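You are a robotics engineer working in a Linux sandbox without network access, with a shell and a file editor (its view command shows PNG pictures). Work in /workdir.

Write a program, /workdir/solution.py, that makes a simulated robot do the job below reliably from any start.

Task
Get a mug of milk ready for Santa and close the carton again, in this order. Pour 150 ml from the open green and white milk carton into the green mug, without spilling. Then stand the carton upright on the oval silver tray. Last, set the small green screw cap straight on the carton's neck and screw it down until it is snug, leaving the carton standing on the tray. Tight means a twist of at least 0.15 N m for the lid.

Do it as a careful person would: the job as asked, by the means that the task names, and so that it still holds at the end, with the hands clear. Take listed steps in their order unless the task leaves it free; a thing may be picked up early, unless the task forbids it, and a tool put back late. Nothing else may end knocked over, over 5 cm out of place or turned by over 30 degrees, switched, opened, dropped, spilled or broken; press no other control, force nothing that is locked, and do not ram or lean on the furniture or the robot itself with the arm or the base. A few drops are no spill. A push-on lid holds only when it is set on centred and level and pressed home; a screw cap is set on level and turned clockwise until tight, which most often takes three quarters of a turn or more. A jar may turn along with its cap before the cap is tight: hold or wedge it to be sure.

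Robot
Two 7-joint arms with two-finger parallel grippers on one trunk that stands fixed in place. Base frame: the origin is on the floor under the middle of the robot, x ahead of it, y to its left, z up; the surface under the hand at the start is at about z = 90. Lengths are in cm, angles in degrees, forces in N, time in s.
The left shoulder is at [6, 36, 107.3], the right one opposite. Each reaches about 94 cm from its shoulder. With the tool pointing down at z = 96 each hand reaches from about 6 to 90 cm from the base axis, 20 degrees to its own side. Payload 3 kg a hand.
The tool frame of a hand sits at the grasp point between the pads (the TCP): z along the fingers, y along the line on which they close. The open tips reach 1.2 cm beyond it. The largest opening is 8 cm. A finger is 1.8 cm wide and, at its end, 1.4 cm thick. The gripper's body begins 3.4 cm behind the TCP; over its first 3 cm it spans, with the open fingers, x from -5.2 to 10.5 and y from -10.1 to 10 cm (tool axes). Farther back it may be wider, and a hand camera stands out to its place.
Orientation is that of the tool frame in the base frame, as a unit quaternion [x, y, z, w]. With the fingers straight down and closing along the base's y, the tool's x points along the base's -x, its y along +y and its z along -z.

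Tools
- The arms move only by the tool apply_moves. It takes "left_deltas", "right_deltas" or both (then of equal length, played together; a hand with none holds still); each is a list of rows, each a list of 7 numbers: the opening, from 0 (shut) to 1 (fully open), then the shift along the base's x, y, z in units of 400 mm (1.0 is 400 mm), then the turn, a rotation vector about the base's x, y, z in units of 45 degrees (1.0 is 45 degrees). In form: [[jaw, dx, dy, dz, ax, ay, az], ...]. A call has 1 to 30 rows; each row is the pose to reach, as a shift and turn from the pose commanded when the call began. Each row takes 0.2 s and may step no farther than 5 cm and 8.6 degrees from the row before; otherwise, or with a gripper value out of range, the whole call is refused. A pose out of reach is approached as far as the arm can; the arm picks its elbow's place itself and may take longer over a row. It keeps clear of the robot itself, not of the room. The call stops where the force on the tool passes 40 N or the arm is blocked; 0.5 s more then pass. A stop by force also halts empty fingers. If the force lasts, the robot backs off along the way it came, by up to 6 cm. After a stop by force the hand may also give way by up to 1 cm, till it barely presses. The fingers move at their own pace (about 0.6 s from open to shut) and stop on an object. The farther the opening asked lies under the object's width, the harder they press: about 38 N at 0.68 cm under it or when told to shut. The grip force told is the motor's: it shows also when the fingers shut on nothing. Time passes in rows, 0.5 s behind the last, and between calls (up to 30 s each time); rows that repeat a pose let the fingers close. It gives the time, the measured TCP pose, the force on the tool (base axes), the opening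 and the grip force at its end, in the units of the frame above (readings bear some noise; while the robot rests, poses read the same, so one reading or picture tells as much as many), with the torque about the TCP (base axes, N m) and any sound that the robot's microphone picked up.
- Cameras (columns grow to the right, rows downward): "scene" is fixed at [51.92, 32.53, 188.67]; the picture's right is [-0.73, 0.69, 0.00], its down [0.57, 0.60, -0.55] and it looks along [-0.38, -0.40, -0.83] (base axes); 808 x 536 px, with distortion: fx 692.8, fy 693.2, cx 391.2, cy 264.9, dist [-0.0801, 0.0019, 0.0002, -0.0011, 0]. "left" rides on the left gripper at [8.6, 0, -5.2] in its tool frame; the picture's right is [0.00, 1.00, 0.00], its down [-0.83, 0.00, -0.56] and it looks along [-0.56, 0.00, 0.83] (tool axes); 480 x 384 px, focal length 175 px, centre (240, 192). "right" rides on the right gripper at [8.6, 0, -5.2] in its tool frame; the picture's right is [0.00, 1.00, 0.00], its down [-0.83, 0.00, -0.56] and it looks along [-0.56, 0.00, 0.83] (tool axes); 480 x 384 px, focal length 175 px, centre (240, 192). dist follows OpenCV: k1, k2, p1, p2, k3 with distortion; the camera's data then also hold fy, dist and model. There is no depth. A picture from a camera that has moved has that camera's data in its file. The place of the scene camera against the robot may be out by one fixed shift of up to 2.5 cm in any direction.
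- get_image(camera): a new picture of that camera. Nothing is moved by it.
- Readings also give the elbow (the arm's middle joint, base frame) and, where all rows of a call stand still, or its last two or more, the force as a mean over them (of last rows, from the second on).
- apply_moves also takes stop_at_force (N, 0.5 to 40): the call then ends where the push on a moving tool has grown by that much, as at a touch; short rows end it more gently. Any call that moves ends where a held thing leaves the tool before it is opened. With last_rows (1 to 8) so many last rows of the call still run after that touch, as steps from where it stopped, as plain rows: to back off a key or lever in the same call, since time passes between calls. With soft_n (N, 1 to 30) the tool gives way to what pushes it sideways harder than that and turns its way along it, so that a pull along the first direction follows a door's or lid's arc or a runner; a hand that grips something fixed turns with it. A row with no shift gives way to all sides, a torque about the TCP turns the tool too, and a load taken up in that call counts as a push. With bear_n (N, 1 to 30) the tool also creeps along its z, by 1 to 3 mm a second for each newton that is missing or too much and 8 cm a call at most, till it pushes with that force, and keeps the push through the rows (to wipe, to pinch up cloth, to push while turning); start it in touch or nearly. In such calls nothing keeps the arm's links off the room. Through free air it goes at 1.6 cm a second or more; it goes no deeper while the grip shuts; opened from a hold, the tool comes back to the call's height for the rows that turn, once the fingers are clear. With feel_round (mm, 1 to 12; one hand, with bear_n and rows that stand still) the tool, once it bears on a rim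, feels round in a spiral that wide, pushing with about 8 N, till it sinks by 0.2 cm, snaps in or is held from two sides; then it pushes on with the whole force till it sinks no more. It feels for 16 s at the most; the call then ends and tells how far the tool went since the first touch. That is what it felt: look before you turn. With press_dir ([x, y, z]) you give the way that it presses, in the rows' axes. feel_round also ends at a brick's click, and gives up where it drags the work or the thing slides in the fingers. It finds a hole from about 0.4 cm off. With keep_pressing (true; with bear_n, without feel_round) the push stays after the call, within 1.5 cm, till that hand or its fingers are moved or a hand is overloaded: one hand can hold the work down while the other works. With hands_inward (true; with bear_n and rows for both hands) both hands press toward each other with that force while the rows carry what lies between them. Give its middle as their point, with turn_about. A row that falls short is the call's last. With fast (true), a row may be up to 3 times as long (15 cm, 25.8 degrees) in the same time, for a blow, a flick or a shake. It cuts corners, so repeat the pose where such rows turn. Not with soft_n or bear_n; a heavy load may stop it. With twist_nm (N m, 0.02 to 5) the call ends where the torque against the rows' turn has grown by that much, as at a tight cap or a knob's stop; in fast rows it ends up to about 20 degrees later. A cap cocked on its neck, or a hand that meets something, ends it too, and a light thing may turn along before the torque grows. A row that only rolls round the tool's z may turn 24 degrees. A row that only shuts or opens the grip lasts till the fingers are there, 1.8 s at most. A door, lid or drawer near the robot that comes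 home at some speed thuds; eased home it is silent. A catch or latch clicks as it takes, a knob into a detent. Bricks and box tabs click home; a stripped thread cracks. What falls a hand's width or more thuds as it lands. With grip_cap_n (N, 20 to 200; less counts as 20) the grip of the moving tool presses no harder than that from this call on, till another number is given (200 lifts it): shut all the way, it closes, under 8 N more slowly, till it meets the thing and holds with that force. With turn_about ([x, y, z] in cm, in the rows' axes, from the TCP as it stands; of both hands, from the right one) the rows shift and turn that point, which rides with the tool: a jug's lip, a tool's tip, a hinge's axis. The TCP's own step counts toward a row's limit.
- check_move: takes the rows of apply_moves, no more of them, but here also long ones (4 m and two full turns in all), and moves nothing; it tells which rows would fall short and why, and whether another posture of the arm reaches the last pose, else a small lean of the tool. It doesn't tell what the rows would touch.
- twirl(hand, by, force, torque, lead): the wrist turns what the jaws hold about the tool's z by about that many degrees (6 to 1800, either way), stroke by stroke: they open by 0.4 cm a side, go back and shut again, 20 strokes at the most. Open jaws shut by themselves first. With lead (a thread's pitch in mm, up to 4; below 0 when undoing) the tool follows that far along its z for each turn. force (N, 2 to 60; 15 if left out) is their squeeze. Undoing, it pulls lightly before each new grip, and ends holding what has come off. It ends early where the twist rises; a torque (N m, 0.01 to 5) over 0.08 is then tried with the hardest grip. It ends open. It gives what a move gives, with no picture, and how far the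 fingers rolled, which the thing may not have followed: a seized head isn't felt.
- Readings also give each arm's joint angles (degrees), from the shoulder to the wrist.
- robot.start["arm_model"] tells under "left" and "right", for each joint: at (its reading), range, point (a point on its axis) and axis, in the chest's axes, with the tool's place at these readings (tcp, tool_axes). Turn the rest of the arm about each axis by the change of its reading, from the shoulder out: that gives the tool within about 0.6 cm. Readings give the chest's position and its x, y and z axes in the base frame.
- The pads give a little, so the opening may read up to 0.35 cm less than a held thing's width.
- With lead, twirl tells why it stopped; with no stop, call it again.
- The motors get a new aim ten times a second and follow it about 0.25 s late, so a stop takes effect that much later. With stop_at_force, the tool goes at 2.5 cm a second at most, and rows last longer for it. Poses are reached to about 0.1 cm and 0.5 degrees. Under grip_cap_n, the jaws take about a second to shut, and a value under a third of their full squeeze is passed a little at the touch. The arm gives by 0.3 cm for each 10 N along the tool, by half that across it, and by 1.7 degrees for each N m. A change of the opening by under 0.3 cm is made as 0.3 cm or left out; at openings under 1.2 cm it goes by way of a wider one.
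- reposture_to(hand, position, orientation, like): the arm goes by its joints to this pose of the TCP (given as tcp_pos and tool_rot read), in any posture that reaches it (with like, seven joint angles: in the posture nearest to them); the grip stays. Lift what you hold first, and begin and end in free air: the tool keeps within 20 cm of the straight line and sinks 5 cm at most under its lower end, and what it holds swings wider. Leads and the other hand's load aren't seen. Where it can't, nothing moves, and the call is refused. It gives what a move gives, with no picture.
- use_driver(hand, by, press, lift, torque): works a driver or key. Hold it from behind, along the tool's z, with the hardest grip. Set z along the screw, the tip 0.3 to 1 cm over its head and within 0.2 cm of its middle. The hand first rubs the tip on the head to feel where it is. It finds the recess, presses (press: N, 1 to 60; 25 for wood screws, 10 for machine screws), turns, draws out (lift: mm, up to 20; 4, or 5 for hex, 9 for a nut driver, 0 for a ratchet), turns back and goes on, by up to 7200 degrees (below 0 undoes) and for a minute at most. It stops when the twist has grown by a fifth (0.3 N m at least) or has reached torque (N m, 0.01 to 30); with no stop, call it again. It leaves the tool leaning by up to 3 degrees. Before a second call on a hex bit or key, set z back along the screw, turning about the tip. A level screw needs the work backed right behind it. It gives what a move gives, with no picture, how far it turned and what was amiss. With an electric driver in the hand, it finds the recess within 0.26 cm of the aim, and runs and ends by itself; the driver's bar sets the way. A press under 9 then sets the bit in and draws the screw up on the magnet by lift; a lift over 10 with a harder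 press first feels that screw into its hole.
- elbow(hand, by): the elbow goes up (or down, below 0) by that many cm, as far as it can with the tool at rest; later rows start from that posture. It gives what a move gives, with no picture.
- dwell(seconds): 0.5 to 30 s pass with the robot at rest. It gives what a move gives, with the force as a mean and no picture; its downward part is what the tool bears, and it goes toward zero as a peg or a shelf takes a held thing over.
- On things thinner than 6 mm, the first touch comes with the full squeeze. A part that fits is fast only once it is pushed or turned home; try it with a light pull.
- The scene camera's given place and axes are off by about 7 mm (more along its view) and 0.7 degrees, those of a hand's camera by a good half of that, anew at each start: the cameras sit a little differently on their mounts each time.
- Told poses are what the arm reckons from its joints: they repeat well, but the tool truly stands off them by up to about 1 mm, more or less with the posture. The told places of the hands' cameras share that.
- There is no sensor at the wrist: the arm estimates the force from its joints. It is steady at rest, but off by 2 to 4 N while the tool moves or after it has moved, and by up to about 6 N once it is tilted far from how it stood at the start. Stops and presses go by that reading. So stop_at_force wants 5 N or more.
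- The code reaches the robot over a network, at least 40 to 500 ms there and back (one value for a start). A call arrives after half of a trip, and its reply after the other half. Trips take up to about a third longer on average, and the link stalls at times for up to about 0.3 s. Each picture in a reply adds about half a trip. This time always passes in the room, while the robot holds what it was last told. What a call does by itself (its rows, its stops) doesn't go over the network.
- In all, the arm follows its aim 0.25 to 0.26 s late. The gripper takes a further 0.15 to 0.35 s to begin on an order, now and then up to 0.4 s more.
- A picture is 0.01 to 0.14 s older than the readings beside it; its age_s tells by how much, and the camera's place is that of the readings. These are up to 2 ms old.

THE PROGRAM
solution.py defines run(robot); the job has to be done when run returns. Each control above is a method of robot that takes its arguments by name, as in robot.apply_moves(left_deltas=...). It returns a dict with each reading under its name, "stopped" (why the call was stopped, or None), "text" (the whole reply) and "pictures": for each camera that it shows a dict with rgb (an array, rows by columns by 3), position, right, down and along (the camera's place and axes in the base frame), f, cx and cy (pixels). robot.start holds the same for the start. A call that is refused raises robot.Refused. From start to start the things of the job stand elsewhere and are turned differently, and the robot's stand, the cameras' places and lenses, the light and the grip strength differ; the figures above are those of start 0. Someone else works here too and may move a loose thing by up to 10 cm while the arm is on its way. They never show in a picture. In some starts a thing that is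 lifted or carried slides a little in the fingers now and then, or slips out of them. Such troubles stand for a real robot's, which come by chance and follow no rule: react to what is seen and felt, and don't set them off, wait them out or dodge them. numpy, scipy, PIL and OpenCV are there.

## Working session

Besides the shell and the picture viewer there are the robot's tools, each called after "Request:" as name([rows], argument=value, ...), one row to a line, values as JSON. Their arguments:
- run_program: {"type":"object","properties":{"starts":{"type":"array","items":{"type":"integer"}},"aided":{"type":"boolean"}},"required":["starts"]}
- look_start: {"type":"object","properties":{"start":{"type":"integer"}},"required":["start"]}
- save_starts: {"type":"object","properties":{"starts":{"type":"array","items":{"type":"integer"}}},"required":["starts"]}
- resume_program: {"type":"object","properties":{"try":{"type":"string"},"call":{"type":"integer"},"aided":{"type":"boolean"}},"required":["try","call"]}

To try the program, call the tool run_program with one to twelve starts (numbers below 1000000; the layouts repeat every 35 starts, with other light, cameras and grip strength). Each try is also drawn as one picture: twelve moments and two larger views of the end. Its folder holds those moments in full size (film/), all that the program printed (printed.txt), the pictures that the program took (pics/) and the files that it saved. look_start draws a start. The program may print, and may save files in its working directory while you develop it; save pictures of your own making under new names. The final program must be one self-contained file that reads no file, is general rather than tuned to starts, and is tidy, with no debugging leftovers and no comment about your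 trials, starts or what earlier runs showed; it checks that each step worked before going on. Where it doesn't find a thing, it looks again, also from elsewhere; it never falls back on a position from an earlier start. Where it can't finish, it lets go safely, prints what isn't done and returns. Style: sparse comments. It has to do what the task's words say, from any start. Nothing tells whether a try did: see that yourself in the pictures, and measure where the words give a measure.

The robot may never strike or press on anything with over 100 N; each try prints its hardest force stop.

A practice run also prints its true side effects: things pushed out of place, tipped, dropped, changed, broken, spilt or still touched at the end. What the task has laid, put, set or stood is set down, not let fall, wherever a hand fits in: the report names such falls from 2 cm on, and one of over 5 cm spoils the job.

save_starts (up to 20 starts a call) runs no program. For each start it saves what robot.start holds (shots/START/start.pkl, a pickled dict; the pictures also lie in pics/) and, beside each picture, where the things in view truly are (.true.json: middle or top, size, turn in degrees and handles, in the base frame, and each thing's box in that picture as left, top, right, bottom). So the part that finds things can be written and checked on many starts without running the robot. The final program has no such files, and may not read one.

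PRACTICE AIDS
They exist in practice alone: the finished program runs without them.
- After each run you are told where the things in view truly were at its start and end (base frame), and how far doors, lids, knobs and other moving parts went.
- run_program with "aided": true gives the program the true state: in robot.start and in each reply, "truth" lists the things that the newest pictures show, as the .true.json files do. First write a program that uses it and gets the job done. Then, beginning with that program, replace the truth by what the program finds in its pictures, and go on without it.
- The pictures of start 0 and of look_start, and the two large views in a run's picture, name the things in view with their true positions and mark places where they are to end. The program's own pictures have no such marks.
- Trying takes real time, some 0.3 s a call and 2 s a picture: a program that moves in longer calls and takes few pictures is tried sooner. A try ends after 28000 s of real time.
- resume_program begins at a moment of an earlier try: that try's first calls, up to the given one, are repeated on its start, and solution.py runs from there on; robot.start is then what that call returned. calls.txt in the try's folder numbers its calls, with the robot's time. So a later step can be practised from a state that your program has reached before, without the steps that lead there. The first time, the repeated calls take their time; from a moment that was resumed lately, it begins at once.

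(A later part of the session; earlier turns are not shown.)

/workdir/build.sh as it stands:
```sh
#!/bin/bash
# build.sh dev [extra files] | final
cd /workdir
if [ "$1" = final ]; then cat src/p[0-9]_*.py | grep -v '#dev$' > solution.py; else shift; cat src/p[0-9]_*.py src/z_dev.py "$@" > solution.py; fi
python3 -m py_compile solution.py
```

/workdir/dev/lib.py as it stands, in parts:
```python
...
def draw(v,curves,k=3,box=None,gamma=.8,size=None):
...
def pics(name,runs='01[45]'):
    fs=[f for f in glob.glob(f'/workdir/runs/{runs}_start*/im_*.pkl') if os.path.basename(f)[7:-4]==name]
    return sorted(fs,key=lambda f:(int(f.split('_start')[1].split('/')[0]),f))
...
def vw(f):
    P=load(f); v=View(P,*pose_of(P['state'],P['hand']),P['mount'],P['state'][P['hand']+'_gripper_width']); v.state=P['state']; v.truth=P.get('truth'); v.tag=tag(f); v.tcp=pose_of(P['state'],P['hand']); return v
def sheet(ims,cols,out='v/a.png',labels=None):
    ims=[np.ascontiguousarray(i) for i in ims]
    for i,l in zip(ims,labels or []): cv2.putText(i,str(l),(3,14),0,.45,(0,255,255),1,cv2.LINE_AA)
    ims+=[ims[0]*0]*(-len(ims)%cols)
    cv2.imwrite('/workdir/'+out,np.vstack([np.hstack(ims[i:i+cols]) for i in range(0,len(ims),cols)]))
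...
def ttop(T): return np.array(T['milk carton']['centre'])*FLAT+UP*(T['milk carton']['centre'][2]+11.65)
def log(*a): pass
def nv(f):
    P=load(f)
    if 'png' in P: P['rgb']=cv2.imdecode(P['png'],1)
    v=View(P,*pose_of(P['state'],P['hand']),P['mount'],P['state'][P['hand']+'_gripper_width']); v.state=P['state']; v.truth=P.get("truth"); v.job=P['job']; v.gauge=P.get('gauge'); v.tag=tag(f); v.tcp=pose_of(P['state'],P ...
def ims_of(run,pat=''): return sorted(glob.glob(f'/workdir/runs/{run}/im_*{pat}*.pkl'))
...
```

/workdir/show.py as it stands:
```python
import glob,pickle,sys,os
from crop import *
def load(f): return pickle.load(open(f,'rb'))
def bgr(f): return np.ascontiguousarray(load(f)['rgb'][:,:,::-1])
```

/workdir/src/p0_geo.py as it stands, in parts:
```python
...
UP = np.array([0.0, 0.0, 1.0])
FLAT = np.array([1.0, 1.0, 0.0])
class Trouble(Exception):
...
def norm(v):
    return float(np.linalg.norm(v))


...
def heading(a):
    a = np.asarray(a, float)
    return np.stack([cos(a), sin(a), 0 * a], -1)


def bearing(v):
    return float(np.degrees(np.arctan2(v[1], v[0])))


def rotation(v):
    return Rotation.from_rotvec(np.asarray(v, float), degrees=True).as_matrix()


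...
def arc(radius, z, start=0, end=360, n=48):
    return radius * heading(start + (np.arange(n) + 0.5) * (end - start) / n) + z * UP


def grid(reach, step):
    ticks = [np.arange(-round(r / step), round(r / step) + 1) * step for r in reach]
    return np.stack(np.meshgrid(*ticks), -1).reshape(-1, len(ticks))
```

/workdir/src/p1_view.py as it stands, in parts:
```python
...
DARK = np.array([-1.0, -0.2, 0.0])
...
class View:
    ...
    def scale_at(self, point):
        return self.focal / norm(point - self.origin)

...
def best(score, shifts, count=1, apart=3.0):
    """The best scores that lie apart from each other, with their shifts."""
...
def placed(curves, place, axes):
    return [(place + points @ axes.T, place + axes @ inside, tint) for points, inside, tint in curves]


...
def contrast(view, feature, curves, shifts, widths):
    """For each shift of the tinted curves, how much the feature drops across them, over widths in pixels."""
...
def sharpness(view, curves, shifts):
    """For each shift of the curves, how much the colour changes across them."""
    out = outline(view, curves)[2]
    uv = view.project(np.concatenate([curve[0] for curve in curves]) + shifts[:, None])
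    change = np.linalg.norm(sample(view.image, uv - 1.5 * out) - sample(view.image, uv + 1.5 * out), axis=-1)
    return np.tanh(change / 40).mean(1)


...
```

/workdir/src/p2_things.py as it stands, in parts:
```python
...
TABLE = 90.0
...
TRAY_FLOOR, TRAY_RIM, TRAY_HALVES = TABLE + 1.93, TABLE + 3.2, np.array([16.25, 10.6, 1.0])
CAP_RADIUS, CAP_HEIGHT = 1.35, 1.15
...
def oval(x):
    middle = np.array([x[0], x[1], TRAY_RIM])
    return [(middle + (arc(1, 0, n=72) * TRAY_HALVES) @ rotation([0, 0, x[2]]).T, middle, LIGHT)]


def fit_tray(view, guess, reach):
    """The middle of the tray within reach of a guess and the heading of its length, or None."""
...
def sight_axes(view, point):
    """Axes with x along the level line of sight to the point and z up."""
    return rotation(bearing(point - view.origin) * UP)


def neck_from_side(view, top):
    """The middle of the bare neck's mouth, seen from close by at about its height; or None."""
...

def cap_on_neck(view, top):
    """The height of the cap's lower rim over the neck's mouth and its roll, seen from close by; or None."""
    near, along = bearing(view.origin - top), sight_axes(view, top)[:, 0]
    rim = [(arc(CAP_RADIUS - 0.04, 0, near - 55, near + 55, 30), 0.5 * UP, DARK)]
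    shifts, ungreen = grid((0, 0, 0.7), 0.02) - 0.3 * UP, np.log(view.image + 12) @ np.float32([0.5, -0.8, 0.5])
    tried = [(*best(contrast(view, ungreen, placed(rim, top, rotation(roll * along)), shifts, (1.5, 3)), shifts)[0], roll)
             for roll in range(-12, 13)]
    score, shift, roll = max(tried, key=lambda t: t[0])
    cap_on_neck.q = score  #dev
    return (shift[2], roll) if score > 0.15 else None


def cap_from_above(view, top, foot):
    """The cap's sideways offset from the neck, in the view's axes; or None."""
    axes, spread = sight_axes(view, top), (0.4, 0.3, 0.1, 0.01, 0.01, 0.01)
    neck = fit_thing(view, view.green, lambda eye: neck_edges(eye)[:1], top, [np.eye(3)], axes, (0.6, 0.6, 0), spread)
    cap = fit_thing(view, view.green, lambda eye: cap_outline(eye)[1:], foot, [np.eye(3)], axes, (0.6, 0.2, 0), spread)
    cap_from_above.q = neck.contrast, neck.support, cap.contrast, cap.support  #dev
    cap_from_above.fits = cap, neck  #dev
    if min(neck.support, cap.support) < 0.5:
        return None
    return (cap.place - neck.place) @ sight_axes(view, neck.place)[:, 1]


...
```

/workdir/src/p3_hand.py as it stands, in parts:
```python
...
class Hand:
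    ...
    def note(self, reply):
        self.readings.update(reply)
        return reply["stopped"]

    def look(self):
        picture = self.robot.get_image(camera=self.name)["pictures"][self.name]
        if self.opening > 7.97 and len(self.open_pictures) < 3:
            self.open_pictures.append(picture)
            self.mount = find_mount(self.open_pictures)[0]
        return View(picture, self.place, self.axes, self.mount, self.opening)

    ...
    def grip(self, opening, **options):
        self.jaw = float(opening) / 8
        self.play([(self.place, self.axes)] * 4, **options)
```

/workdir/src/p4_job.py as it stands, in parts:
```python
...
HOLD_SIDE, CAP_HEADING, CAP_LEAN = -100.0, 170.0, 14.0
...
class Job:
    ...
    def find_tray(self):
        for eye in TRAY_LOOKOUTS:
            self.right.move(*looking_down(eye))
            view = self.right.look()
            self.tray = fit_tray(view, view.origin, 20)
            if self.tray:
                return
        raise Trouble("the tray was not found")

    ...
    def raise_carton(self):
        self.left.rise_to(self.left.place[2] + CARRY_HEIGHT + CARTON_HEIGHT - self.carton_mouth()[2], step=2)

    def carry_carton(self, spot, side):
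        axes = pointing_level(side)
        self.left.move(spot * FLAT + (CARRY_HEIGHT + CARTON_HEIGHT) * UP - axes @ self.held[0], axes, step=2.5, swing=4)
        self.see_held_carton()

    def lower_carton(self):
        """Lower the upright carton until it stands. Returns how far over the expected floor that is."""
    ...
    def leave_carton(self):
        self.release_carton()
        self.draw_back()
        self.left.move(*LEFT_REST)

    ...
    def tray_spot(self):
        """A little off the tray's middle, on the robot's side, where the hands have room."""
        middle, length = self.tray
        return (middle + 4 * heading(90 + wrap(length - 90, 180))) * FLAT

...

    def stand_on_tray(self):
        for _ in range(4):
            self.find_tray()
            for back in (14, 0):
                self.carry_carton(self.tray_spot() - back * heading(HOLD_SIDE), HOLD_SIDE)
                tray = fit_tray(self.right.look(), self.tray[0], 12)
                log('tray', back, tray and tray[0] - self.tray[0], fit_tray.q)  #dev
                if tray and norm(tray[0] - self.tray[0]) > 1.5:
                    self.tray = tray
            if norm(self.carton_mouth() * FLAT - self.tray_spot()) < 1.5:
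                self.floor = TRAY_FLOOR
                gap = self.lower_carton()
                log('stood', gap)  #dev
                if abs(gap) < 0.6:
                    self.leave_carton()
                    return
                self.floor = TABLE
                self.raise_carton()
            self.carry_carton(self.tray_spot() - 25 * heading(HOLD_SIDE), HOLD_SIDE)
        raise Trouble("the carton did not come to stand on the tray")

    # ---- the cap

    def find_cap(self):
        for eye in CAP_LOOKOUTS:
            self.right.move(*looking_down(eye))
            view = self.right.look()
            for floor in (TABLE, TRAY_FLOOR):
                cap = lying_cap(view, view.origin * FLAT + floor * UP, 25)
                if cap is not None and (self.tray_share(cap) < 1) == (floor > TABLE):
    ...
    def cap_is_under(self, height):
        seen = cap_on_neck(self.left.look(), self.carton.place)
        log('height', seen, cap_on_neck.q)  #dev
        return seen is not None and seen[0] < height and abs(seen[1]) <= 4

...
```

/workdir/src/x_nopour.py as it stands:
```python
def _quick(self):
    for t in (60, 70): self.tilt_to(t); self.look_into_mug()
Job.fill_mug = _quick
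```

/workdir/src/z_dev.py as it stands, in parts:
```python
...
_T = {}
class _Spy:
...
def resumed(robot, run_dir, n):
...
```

View /workdir/v/a.png

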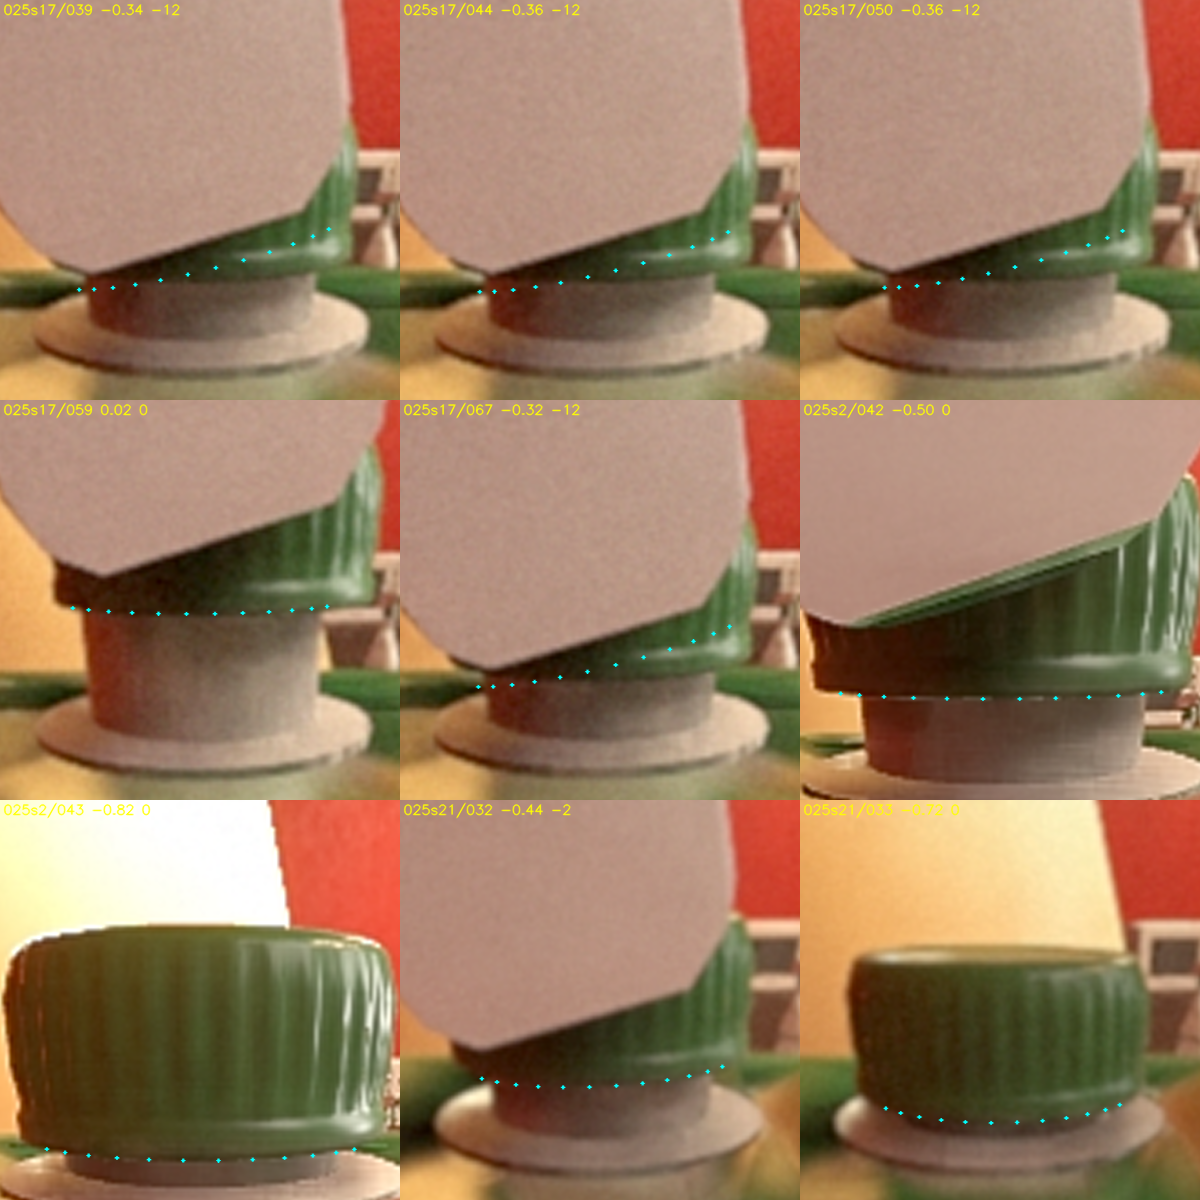

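```bash
cd /workdir; cat > dev/t.py <<'E'
exec(open('/workdir/dev/lib.py').read())
def con(view, top, widths):
    near, along = bearing(view.origin - top), sight_axes(view, top)[:, 0]
    rim = [(arc(CAP_RADIUS - 0.04, 0, near - 55, near + 55, 30), 0.5 * UP, DARK)]
    shifts, ungreen = grid((0, 0, 0.7), 0.02) - 0.3 * UP, np.log(view.image + 12) @ np.float32([0.5, -0.8, 0.5])
    tried = [(*best(contrast(view, ungreen, placed(rim, top, rotation(roll * along)), shifts, widths), shifts)[0], roll)
             for roll in range(-12, 13)]
    score, shift, roll = max(tried, key=lambda t: t[0])
    far=max(t[0] for t in tried if abs(t[2])>4)
    return f'{shift[2]:5.2f} {roll:3d} {score:.2f} {far:.2f}'
for f in sorted(glob.glob('runs/02*/im_*cap_is_under*.pkl')):
    v=nv(f); top=v.job['carton'][0]
    print(v.tag,round(v.scale_at(top)),' | '.join(con(v,top,w) for w in [(1.5,3),(2,5,8),(1.5,3,6,9),(2,4,6)]))
E
python3 dev/t.py; cat dev/t8.py | head -30; cat > dev/t2.py <<'E'
exec(open('/workdir/dev/lib.py').read())
ims=[];L=[]
for f in ims_of('025_start18','stand_on_tray')[:3]+ims_of('025_start6','stand_on_tray')[:3]:
    v=nv(f); t=v.job['tray']
    ims.append(draw(v,oval([*t[0][:2],t[1]]),box=(240,192,200),size=400)); L.append(v.tag)
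sheet(ims,3,labels=L)
E
python3 dev/t2.py
```

```text
025s17/039 28 -0.34 -12 0.32 0.32 | -0.42 -12 0.34 0.34 | -0.42 -12 0.30 0.30 | -0.38 -12 0.37 0.37
025s17/044 28 -0.36 -12 0.31 0.31 | -0.40 -12 0.33 0.33 | -0.42 -12 0.29 0.29 | -0.38 -12 0.36 0.36
025s17/050 26 -0.36 -12 0.29 0.29 | -0.44 -12 0.35 0.35 | -0.44 -12 0.30 0.30 | -0.40 -12 0.36 0.36
025s17/059 26  0.02   0 0.41 0.29 |  0.02  -1 0.43 0.39 |  0.00  -1 0.43 0.38 |  0.00   1 0.43 0.38
025s17/067 28 -0.32 -12 0.33 0.33 | -0.38 -12 0.36 0.36 | -0.40 -12 0.31 0.31 | -0.36 -12 0.39 0.39
025s2/042 32 -0.50   0 0.36 0.23 | -0.50   1 0.40 0.34 | -0.50   1 0.37 0.32 | -0.50   1 0.40 0.34
025s2/043 32 -0.82   0 0.44 0.32 | -0.84   0 0.52 0.48 | -0.84   0 0.51 0.45 | -0.84   0 0.49 0.42
025s21/032 27 -0.44  -2 0.36 0.33 | -0.44  -2 0.49 0.48 | -0.44  -3 0.48 0.46 | -0.46   0 0.47 0.43
025s21/033 27 -0.72   0 0.46 0.38 | -0.72  -1 0.62 0.60 | -0.72  -1 0.60 0.57 | -0.74   1 0.57 0.55
025s5/037 36 -0.62   0 0.40 0.22 | -0.62   0 0.40 0.30 | -0.62   0 0.40 0.28 | -0.62   0 0.40 0.28
025s5/038 36 -0.92   1 0.43 0.25 | -0.94   1 0.51 0.45 | -0.94   1 0.50 0.43 | -0.92   1 0.48 0.40
025s6/034 32 -0.42  -1 0.43 0.27 | -0.46 -10 0.38 0.38 | -0.46 -11 0.37 0.37 | -0.44  -1 0.35 0.33
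025s6/035 32 -0.74   0 0.47 0.31 | -0.76   1 0.59 0.55 | -0.74   0 0.58 0.52 | -0.74   1 0.57 0.51
from lib import *
for run in ('019_start13','019_start0'):
  for f in ims_of(run,'cap_height'):
    v=nv(f); top=v.job['carton'][0]; print(v.tag,np.array(cap_on_neck(v,top)),round(cap_on_neck.q,2))
for f,g in zip(pics('seat_l'),pics('over_l')[::2]):
    l=vw(g); top=neck_from_side(l,ttop(l.truth)*FLAT+115.16*UP); v=vw(f); top=top+v.tcp[0]-l.tcp[0]
    print(v.tag,np.array(cap_on_neck(v,top)),round(cap_on_neck.q,2),'bare',np.array(cap_on_neck(l,top)),round(cap_on_neck.q,2))
```

View /workdir/v/a.png

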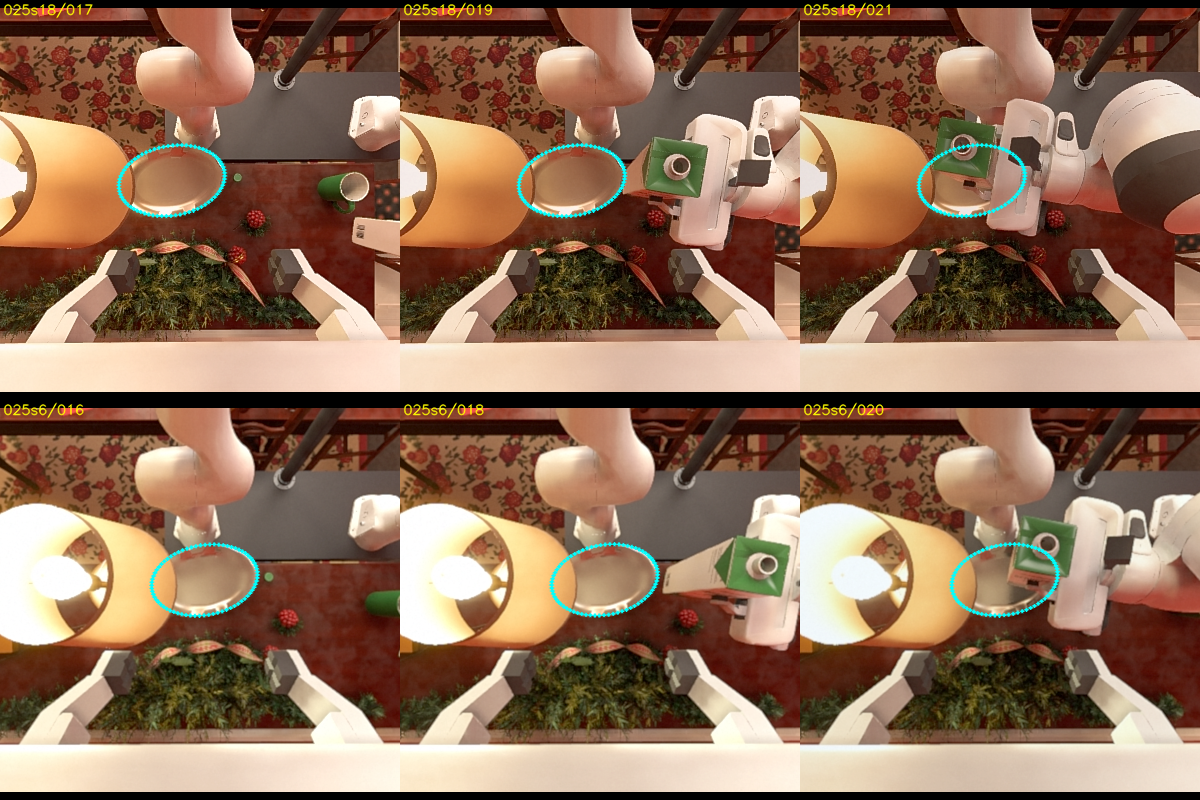

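```bash
cd /workdir; cat > dev/t2.py <<'E'
exec(open('/workdir/dev/lib.py').read())
for s in (2,5,6,17,18,21):
  fs=ims_of(f'025_start{s}','stand_on_tray')
  t=nv(fs[1]).job['tray']
  for f in fs[1:3]:
    v=nv(f)
    if v.hand!='right': continue
    sh=grid((10,10,0),.5); d=np.linalg.norm(sh,axis=1)
    c=contrast(v,v.pale,oval([*t[0][:2],t[1]]),sh,(3,))
    sp=sharpness(v,oval([*t[0][:2],t[1]]),sh)
    print(v.tag,'at',c[d<.1],c[d<1.1].max(),'far max',c[d>2.5].max(),np.quantile(c[d>2.5],.95),'sharp',sp[d<.1],sp[d>2.5].max())
E
python3 dev/t2.py; ls runs/025_start6 | grep -n tray
```

```text
025s2/016 at [0.432] 0.5200355778894542 far max 0.20407202384861498 0.1504181375726249 sharp [0.74] 0.53984004
025s2/018 at [0.156] 0.18565652006590325 far max 0.3330239100743913 0.18361228068372126 sharp [0.412] 0.51568645
025s5/015 at [0.425] 0.5197512298715689 far max 0.21309030992334657 0.1379926131507899 sharp [0.738] 0.51119274
025s5/017 at [0.166] 0.21460001625948483 far max 0.3051460172363376 0.17591746759782026 sharp [0.432] 0.5546165
025s6/018 at [0.456] 0.5269702388468431 far max 0.21712462009034222 0.12219913525455517 sharp [0.697] 0.52117026
025s6/020 at [0.127] 0.20078103490393712 far max 0.2805327163853993 0.12525306454044766 sharp [0.527] 0.54051024
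025s17/023 at [0.57] 0.6682769005937088 far max 0.2969592089454333 0.18224580548703667 sharp [0.754] 0.6383415
025s17/025 at [0.069] 0.09979438996136498 far max 0.2434740405911321 0.11376072547896506 sharp [0.43] 0.5327302
025s18/019 at [0.401] 0.5110042639716994 far max 0.23333004495038445 0.1562066559948208 sharp [0.737] 0.5363247
025s18/021 at [0.18] 0.2651627418914965 far max 0.39792718397155924 0.23120550574741272 sharp [0.405] 0.5284136
025s21/016 at [0.48] 0.5475854009402812 far max 0.2074237647110648 0.14046199644979213 sharp [0.734] 0.51012677
025s21/018 at [0.173] 0.18970043704717277 far max 0.34458697822669315 0.17789386012890543 sharp [0.407] 0.52751815
4:im_001_fetch_carton.find_tray.pkl
19:im_016_stand_on_tray.find_tray.pkl
21:im_018_run.stand_on_tray.pkl
23:im_020_run.stand_on_tray.pkl
```

```bash
cd /workdir; cat > dev/t2.py <<'E'
exec(open('/workdir/dev/lib.py').read())
ims=[];L=[]
for s in (2,5,6,17,21):
  fs=ims_of(f'025_start{s}','find_cap')
  for f in fs[:1]:
    v=nv(f); t=v.job['tray']
    r=fit_tray(v,t[0],12); print(v.tag,r and r[0]-t[0],fit_tray.q)
    ims.append(draw(v,oval([*t[0][:2],t[1]]),box=(240,192,200),size=400)); L.append(v.tag)
sheet(ims,3,labels=L)
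E
python3 dev/t2.py
```

```text
025s2/025 [0.088 0.004 0.   ] (np.float64(0.6162418342298932), np.float64(0.6388888888888888), np.float64(1.0))
025s5/018 [ 0.054 -0.079  0.   ] (np.float64(0.5833306526765227), np.float64(0.6666666666666666), np.float64(1.0))
025s6/021 [0.039 0.142 0.   ] (np.float64(0.5262929238379002), np.float64(0.625), np.float64(1.0))
025s17/026 [ 0.033 -0.257  0.   ] (np.float64(0.7619918677685917), np.float64(0.4696969696969697), np.float64(0.9166666666666666))
025s21/019 [ 0.012 -0.035  0.   ] (np.float64(0.5829796855234437), np.float64(0.5972222222222222), np.float64(1.0))
```

View /workdir/v/a.png

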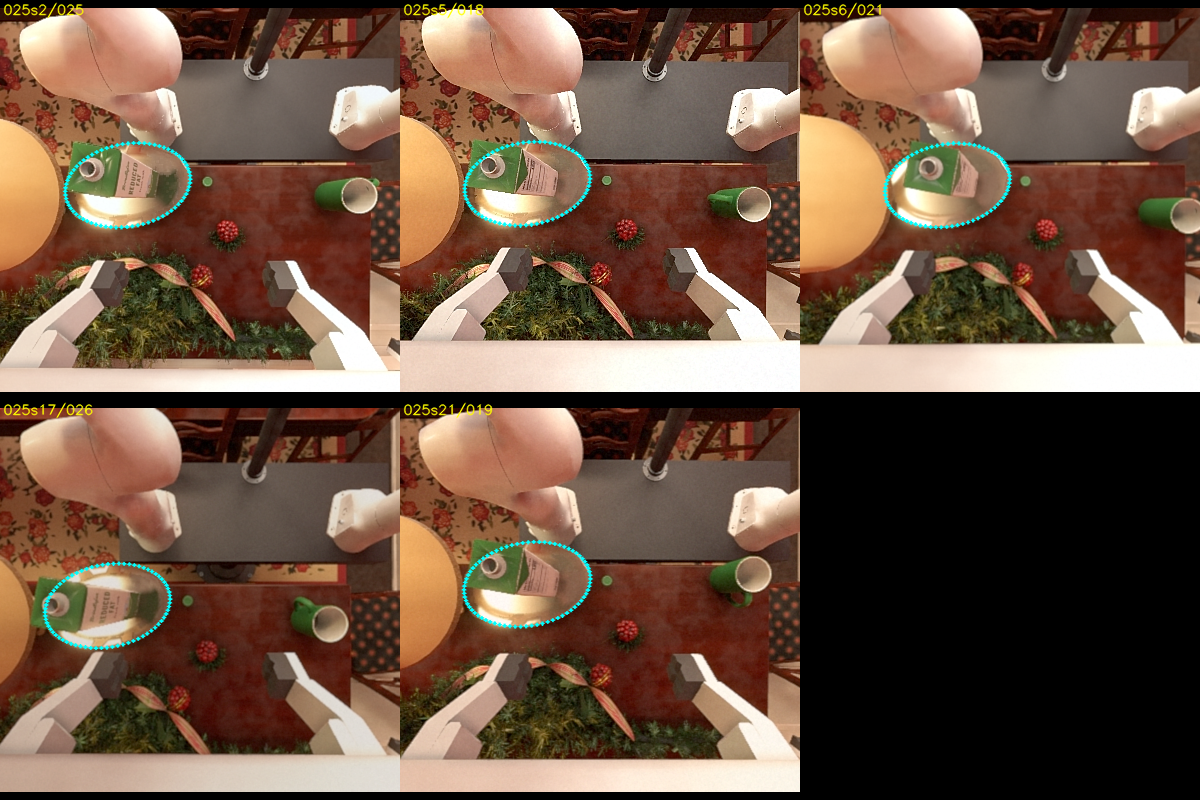

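```bash
cd /workdir; cat > dev/t.py <<'E'
exec(open('/workdir/dev/lib.py').read())
def con(view, top, widths, a,b,R):
    near, along = bearing(view.origin - top), sight_axes(view, top)[:, 0]
    rim = [(arc(CAP_RADIUS - 0.04, 0, near +a, near + b, 30), 0.5 * UP, DARK)]
    shifts, ungreen = grid((0, 0, 0.7), 0.02) - 0.3 * UP, np.log(view.image + 12) @ np.float32([0.5, -0.8, 0.5])
    tried = [(*best(contrast(view, ungreen, placed(rim, top, rotation(roll * along)), shifts, widths), shifts)[0], roll)
             for roll in range(-R, R+1)]
    score, shift, roll = max(tried, key=lambda t: t[0])
    return f'{shift[2]:5.2f} {roll:3d} {score:.2f}'
for f in sorted(glob.glob('runs/02*/im_*cap_is_under*.pkl')+glob.glob('runs/019*/im_*cap_height*.pkl')):
    v=nv(f); top=v.job['carton'][0]
    print(v.tag,round(v.scale_at(top)),' | '.join(con(v,top,*w) for w in [((1.5,3),-55,55,2),((1.5,3),-10,55,12),((1.5,3),-55,10,12),((1.5,3),-10,55,0)]))
for f,g in zip(pics('seat_l'),pics('over_l')[::2]):
    l=vw(g); top=neck_from_side(l,ttop(l.truth)*FLAT+115.16*UP); v=vw(f); top=top+v.tcp[0]-l.tcp[0]
    print(v.tag,round(v.scale_at(top)),' | '.join(con(v,top,*w) for w in [((1.5,3),-55,55,2),((1.5,3),-10,55,12),((1.5,3),-55,10,12),((1.5,3),-10,55,0)]))
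E
python3 dev/t.py
```

```text
019s0/109 29 -0.46   1 0.38 | -0.46   1 0.51 | -0.46  -1 0.31 | -0.46   0 0.49
019s0/110 29 -0.76   0 0.49 | -0.76   1 0.50 | -0.76  -1 0.48 | -0.76   0 0.50
019s13/097 29 -0.44   0 0.32 | -0.44   0 0.44 | -0.44 -12 0.31 | -0.44   0 0.44
019s13/102 29 -0.46   0 0.31 | -0.44   1 0.42 | -0.44 -12 0.31 | -0.44   0 0.41
019s13/107 29 -0.46   0 0.32 | -0.44   1 0.43 | -0.46 -12 0.30 | -0.46   0 0.43
019s13/108 29 -0.74   0 0.49 | -0.74   1 0.45 | -0.74   0 0.49 | -0.76   0 0.45
025s17/039 28 -0.42  -1 0.20 | -0.40   9 0.39 | -0.38 -11 0.32 | -0.42   0 0.33
025s17/044 28 -0.42  -1 0.20 | -0.38  10 0.39 | -0.38 -12 0.33 | -0.42   0 0.32
025s17/050 26 -0.46  -1 0.24 | -0.42   3 0.37 | -0.40 -11 0.27 | -0.44   0 0.36
025s17/059 26  0.02   0 0.41 |  0.02   1 0.46 |  0.02  -1 0.39 |  0.02   0 0.45
025s17/067 28 -0.42  -2 0.21 | -0.36  11 0.38 | -0.34 -12 0.31 | -0.40   0 0.30
025s2/042 32 -0.50   0 0.36 | -0.50   1 0.40 | -0.50   0 0.36 | -0.50   0 0.40
025s2/043 32 -0.82   0 0.44 | -0.82   0 0.43 | -0.82  -1 0.46 | -0.82   0 0.43
025s21/032 27 -0.44  -2 0.36 | -0.40   5 0.44 | -0.40  -6 0.40 | -0.44   0 0.41
025s21/033 27 -0.72   0 0.46 | -0.72   1 0.46 | -0.70  -1 0.45 | -0.72   0 0.46
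025s5/037 36 -0.62   0 0.40 | -0.62   0 0.45 | -0.62   0 0.36 | -0.62   0 0.45
025s5/038 36 -0.92   1 0.43 | -0.92   1 0.41 | -0.92   0 0.45 | -0.94   0 0.40
025s6/034 32 -0.42  -1 0.43 | -0.42   0 0.46 | -0.42  -1 0.44 | -0.42   0 0.46
025s6/035 32 -0.74   0 0.47 | -0.74  -1 0.46 | -0.74   1 0.47 | -0.74   0 0.45
014s0/036 28 -0.50   0 0.36 | -0.50   1 0.45 | -0.50  -1 0.33 | -0.50   0 0.44
014s1/036 27 -0.54   1 0.41 | -0.54   1 0.45 | -0.54   1 0.38 | -0.56   0 0.43
015s3/039 29 -0.48   0 0.36 | -0.46   2 0.39 | -0.46  -2 0.38 | -0.48   0 0.38
015s4/035 31 -0.42   0 0.35 | -0.40   2 0.44 | -0.40  -2 0.30 | -0.42   0 0.42
014s7/036 30 -0.58   0 0.37 | -0.58   1 0.48 | -0.58  -1 0.31 | -0.58   0 0.47
015s8/035 32 -0.42  -1 0.37 | -0.42  -1 0.43 | -0.42  -1 0.34 | -0.42   0 0.41
015s9/035 31 -0.52  -1 0.32 | -0.50   0 0.38 | -0.50  -2 0.29 | -0.50   0 0.38
015s11/035 28 -0.50   0 0.34 | -0.48   2 0.40 | -0.50  -1 0.33 | -0.50   0 0.38
015s12/035 33 -0.50   0 0.39 | -0.48   2 0.45 | -0.50   0 0.38 | -0.50   0 0.42
015s14/039 29 -0.18   2 0.25 | -0.18   4 0.30 | -0.04 -11 0.25 | -0.22   0 0.26
015s15/035 31 -0.58   0 0.41 | -0.58   0 0.48 | -0.58  -1 0.37 | -0.58   0 0.48
015s16/039 30 -0.48   0 0.36 | -0.46   2 0.44 | -0.46  -2 0.32 | -0.48   0 0.43
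```

```bash
cd /workdir; python3 - <<'E'
import re
p='src/p2_things.py'; s=open(p).read()
old=s[s.index('def cap_on_neck'):s.index('def cap_from_above')]
new='''def cap_on_neck(view, top, held):
    """The height of the cap's lower rim over the neck's mouth and its roll, seen from close by; or None.

    While the cap is held, a finger hides the left of the rim and the roll cannot be told.
    """
    near, along = bearing(view.origin - top), sight_axes(view, top)[:, 0]
    rim = [(arc(CAP_RADIUS - 0.04, 0, near - (10 if held else 55), near + 55, 30), 0.5 * UP, DARK)]
    shifts, ungreen = grid((0, 0, 0.7), 0.02) - 0.3 * UP, np.log(view.image + 12) @ np.float32([0.5, -0.8, 0.5])
    tried = []
    for roll in [0] if held else range(-12, 13):
        score = contrast(view, ungreen, placed(rim, top, rotation(roll * along)), shifts, (1.5, 3))
        tried.append((*best(score, shifts)[0], roll))
    score, shift, roll = max(tried, key=lambda t: t[0])
    cap_on_neck.q = score  #dev
    return (shift[2], roll) if score > 0.15 else None


'''
open(p,'w').write(s.replace(old,new))
p='src/p4_job.py'; s=open(p).read()
s=s.replace("seen = cap_on_neck(self.left.look(), self.carton.place)","seen = cap_on_neck(self.left.look(), self.carton.place, self.held_cap is not None)")
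old=s[s.index('    def stand_on_tray'):s.index('    # ---- the cap')]
new='''    def see_tray(self, view):
        """Update the tray's place, and tell whether it has stayed where it was."""
        tray, before = fit_tray(view, self.tray[0], 12), self.tray[0]
        log('tray', tray and tray[0] - before, fit_tray.q)  #dev
        self.tray = tray or self.tray
        return tray is not None and norm(tray[0] - before) < 1.5

    def stand_on_tray(self):
        for _ in range(4):
            self.find_tray()
            self.carry_carton(self.tray_spot() - 14 * heading(HOLD_SIDE), HOLD_SIDE)
            if self.see_tray(self.right.look()):
                self.carry_carton(self.tray_spot(), HOLD_SIDE)
                self.floor = TRAY_FLOOR
                gap = self.lower_carton()
                log('stood', gap)  #dev
                if abs(gap) < 0.6:
                    self.leave_carton()
                    return
                self.floor = TABLE
                self.raise_carton()
            self.carry_carton(self.tray_spot() - 25 * heading(HOLD_SIDE), HOLD_SIDE)
        raise Trouble("the carton did not come to stand on the tray")

'''
s=s.replace(old,new)
s=s.replace('''            view = self.right.look()
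            for floor in (TABLE, TRAY_FLOOR):''','''            view = self.right.look()
            self.see_tray(view)
            for floor in (TABLE, TRAY_FLOOR):''')
open(p,'w').write(s)
E
tail -5 runs/025_start17/calls.txt; cat src/x1.py
cat > src/x1.py <<'E'
def run(robot):
    robot = _Spy(robot)
    j = resumed(robot, '025_start17', 100)
    j.right.note(robot.dwell(seconds=3))
    j.right.jaw = 1.0
    j.right.grip(8)
    j.find_cap()
    print(j.cap, _T['lid'])
E
./build.sh dev src/x1.py
```

```text
171 258.3 s apply_moves
172 260.4 s apply_moves
173 263.8 s apply_moves
174 265.9 s apply_moves
175 268.3 s apply_moves
def run(robot):
    j=resumed(robot,'019_start0',109); top=j.carton.place
    for tq in (.22,.3,.4,.55,.8,1.2):
        r=robot.twirl(hand='right',by=60,force=15,torque=tq,lead=3); j.right.note(r)
        print(tq,r['time'],r['right_torque'],[l for l in r['text'].split('\n') if not l.startswith(('left_','right_','chest','time','head'))])
```

Request:
resume_program(try="025_start17", call=175, aided=true)

```text
start 17: the program ran to its end; ended at 277 s after 4 calls; force stops 0; side effects: none; picture: runs/026_start17/film.png
truly, at the start (base frame, cm): milk carton middle [34.9, -3.3, 101.6], turned 128.0 degrees; mug middle [36.1, 16.3, 94.7], turned -137.0 degrees; silver tray middle [32.4, -43.8, 91.7], turned -80.0 degrees; table lamp middle [34.9, -64.8, 107.5], turned -90.0 degrees
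truly, at the end (base frame, cm): milk carton middle [31.6, -39.0, 103.6], turned 170.0 degrees; mug middle [34.7, 7.7, 94.7], turned -139.0 degrees; silver tray middle [32.4, -43.8, 91.7], turned -80.0 degrees; berry sprig middle [45.9, -18.5, 92.7], turned -80.0 degrees; lid middle [31.0, -23.1, 90.5], turned 175.0 degrees; left sideboard drawer middle [47.2, -3.6, 76.1], slid to 0.0 (shut 0.0, open 34.0)
truly, parts that move: left sideboard drawer slides from 0 (shut) to 340 (open) mm: 0 at the start, 0 to 0 on the way, 0 at the end; wide sideboard drawer slides from 0 (shut) to 340 (open) mm: 0 at the start, 0 to 0 on the way, 0 at the end
[ 30.92 -23.26  90.  ] {'name': 'lid', 'centre': [31.0, -23.1, 90.5], 'size': [2.7, 2.7, 1.1], 'yaw': 175.0, 'tilt': 0, 'foot_top_z': [90.0, 91.1]}
```

```bash
cd /workdir; ls runs | tr '\n' ' '; for d in runs/01[45]_start2; do tail -12 $d/printed.txt | cut -c1-250; tail -12 $d/calls.txt; ls $d | tail -8; done; ls runs/025_start2/film
```

```text
002_start1 004_start10 005_start13 006_start28 007_start13 008_start13 009_start13 010_start13 011_start13 012_start13 013_start18 014_start0 014_start1 014_start2 014_start3 014_start6 014_start7 015_start11 015_start12 015_start14 015_start15 015_start16 015_start17 015_start3 015_start4 015_start5 015_start6 015_start8 015_start9 016_start0 016_start13 017_start0 018_start0 019_start0 019_start13 020_start0 021_start0 022_start0 023_start0 024_start0 025_start17 025_start18 025_start2 025_start21 025_start5 025_start6 026_start17 {'name': 'lid', 'centre': [26.0, -18.0, 94.5], 'size': [2.7, 2.7, 1.1], 'yaw': -90.0, 'tilt': 0, 'foot_top_z': [94.0, 95.1]} [ 25.97 -17.68  95.55]
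Traceback (most recent call last):
  File "solution.py", line 424, in run
    R.move(top()+off+7*UP); R.move(axes=A); look(R,'hover')
                            ~~~~~~^^^^^^^^
  File "solution.py", line 335, in move
    self.follow(self.line_to(place, axes, step, swing, True))
    ~~~~~~~~~~~^^^^^^^^^^^^^^^^^^^^^^^^^^^^^^^^^^^^^^^^^^^^^^
  File "solution.py", line 341, in follow
    raise Trouble(f"the {self.name} hand did not get where it should: {stopped or 'out of reach'}")
<run_path>.Trouble: the right hand did not get where it should: stopped in row 7 (right hand): the held thing left the tool; the commanded pose is now the measured one
the right hand did not get where it should: stopped in row 7 (right hand): the held thing left the tool; the commanded pose is now the measured one [24.8, -10.5, -7.3, 137.5, 87.7, 91.0, 53.0] [12.3, -56.8, 0.8, 140.8, -9.8, 105.5, -48.0]
52 87.5 s apply_moves
53 87.6 s get_image
54 89.3 s apply_moves
55 89.5 s get_image
56 91.4 s apply_moves
57 94.9 s apply_moves
58 95.0 s get_image
59 97.0 s apply_moves
60 97.1 s get_image
61 99.9 s apply_moves
62 102.0 s apply_moves
63 104.2 s apply_moves
im_021_cap124.pkl
im_022_cap104.pkl
im_023_cap95.pkl
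im_024_cap_gripped.pkl
im_025_cap_lifted.pkl
pics
printed.txt
solution.py
00_0s.png
01_22s.png
02_34s.png
03_54s.png
04_71s.png
05_91s.png
06_102s.png
07_128s.png
08_151s.png
09_178s.png
10_200s.png
11_242s.png
```

```bash
cd /workdir; cat > src/x1.py <<'E'
def run(robot):
    print({k: v for k, v in robot.start.items() if 'right' in k})
    for i in range(3):
        r = robot.get_image(camera='right')
        print(r['time'] if 'time' in r else '', [t for t in r['truth'] if t['name'] in ('lid', 'milk carton', 'silver tray')])
        robot.dwell(seconds=0.5)
    r = robot.get_image(camera='scene')
    print([t for t in r['truth'] if t['name'] in ('lid', 'milk carton', 'silver tray')])
E
./build.sh dev src/x1.py
```

```text
(no output)
```

Request:
resume_program(try="014_start2", call=63, aided=true)

```text
start 2: the program ran to its end; ended at 109 s after 7 calls; force stops 0; side effects: none; picture: runs/027_start2/film.png
truly, at the start (base frame, cm): milk carton middle [29.0, -1.3, 101.6], turned -6.0 degrees; mug middle [29.0, 16.4, 94.7], turned 119.0 degrees; silver tray middle [27.4, -38.8, 91.7], turned -80.0 degrees; fir garland middle [58.2, -45.2, 103.3], turned -90.0 degrees; table lamp middle [29.9, -59.8, 107.5], turned -90.0 degrees
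truly, at the end (base frame, cm): milk carton middle [26.6, -34.9, 103.6], turned -10.0 degrees; mug middle [29.0, 16.4, 94.7], turned 119.0 degrees; silver tray middle [27.4, -38.8, 91.7], turned -80.0 degrees; berry sprig middle [40.9, -13.5, 92.7], turned -80.0 degrees; lid middle [29.7, -40.9, 92.5], turned 170.0 degrees; table lamp middle [29.9, -59.8, 107.5], turned -90.0 degrees; left sideboard drawer middle [42.2, 1.4, 76.1], slid to 0.0 (shut 0.0, open 34.0); fir garland middle [58.2, -45.2, 103.3], turned -90.0 degrees
truly, parts that move: left sideboard drawer slides from 0 (shut) to 340 (open) mm: 0 at the start, 0 to 0 on the way, 0 at the end
{'right_tcp_pos': [26.92, -34.93, 122.18], 'right_tool_rot': [-0.488, 0.864, -0.06, -0.106], 'right_contact_force': [-0.1, -0.4, -0.9], 'right_torque': [0.3, 0.02, -0.12], 'right_gripper_width': 0.29, 'right_gripper_force': 0.0, 'right_joint angles': [12.3, -56.8, 0.8, 140.8, -9.8, 105.5, -48.0], 'right_elbow': [-15.39, -40.61, 131.5], "right joints allow a turn about the tool's z of": [250.0, -260.0], 'stopped in row 7 (right hand)': 'the held thing left the tool; the commanded pose is now the measured one'}
 [{'name': 'milk carton', 'centre': [26.6, -34.9, 103.6], 'size': [6.9, 6.9, 23.3], 'yaw': -10.0, 'tilt': 0, 'foot_top_z': [91.9, 115.2]}, {'name': 'silver tray', 'centre': [27.4, -38.8, 91.7], 'size': [32.5, 21.2, 3.5], 'yaw': -80.0, 'tilt': 0, 'foot_top_z': [90.0, 93.5]}, {'name': 'lid', 'centre': [29.7, -40.9, 92.5], 'size': [2.7, 2.7, 1.1], 'yaw': 170.0, 'tilt': 180, 'foot_top_z': [91.9, 93.0]}]
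 [{'name': 'milk carton', 'centre': [26.6, -34.9, 103.6], 'size': [6.9, 6.9, 23.3], 'yaw': -10.0, 'tilt': 0, 'foot_top_z': [91.9, 115.2]}, {'name': 'silver tray', 'centre': [27.4, -38.8, 91.7], 'size': [32.5, 21.2, 3.5], 'yaw': -80.0, 'tilt': 0, 'foot_top_z': [90.0, 93.5]}, {'name': 'lid', 'centre': [29.7, -40.9, 92.5], 'size': [2.7, 2.7, 1.1], 'yaw': 170.0, 'tilt': 180, 'foot_top_z': [91.9, 93.0]}]
 [{'name': 'milk carton', 'centre': [26.6, -34.9, 103.6], 'size': [6.9, 6.9, 23.3], 'yaw': -10.0, 'tilt': 0, 'foot_top_z': [91.9, 115.2]}, {'name': 'silver tray', 'centre': [27.4, -38.8, 91.7], 'size': [32.5, 21.2, 3.5], 'yaw': -80.0, 'tilt': 0, 'foot_top_z': [90.0, 93.5]}, {'name': 'lid', 'centre': [29.7, -40.9, 92.5], 'size': [2.7, 2.7, 1.1], 'yaw': 170.0, 'tilt': 180, 'foot_top_z': [91.9, 93.0]}]
[{'name': 'milk carton', 'centre': [26.6, -34.9, 103.6], 'size': [6.9, 6.9, 23.3], 'yaw': -10.0, 'tilt': 0, 'foot_top_z': [91.9, 115.2]}, {'name': 'silver tray', 'centre': [27.4, -38.8, 91.7], 'size': [32.5, 21.2, 3.5], 'yaw': -80.0, 'tilt': 0, 'foot_top_z': [90.0, 93.5]}, {'name': 'lid', 'centre': [29.7, -40.9, 92.5], 'size': [2.7, 2.7, 1.1], 'yaw': 170.0, 'tilt': 180, 'foot_top_z': [91.9, 93.0]}]
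```

```bash
cd /workdir; ./build.sh dev src/x_nopour.py; cat > dev/lg.sh <<'E'
#!/bin/bash
# compact logs: lg.sh 028
for d in $(ls -d /workdir/runs/$1_start* | sort -V); do echo "== ${d##*/}"; awk '$2!="wait" && $2!="flow" && $2!="done" && $2!="line" && $2!="neck" && $2!="cap" && $2!="stood" && !($2=="STOP" && /changed by as much/) && !($2=="tray" && /\[ ?-?0\.[0-4]/)' $d/log.txt | cut -c1-${2:-150} | sed 's/the twist at the wrist rose to the torque asked for/OK/'; done
E
chmod +x dev/lg.sh
```

```text
(no output)
```

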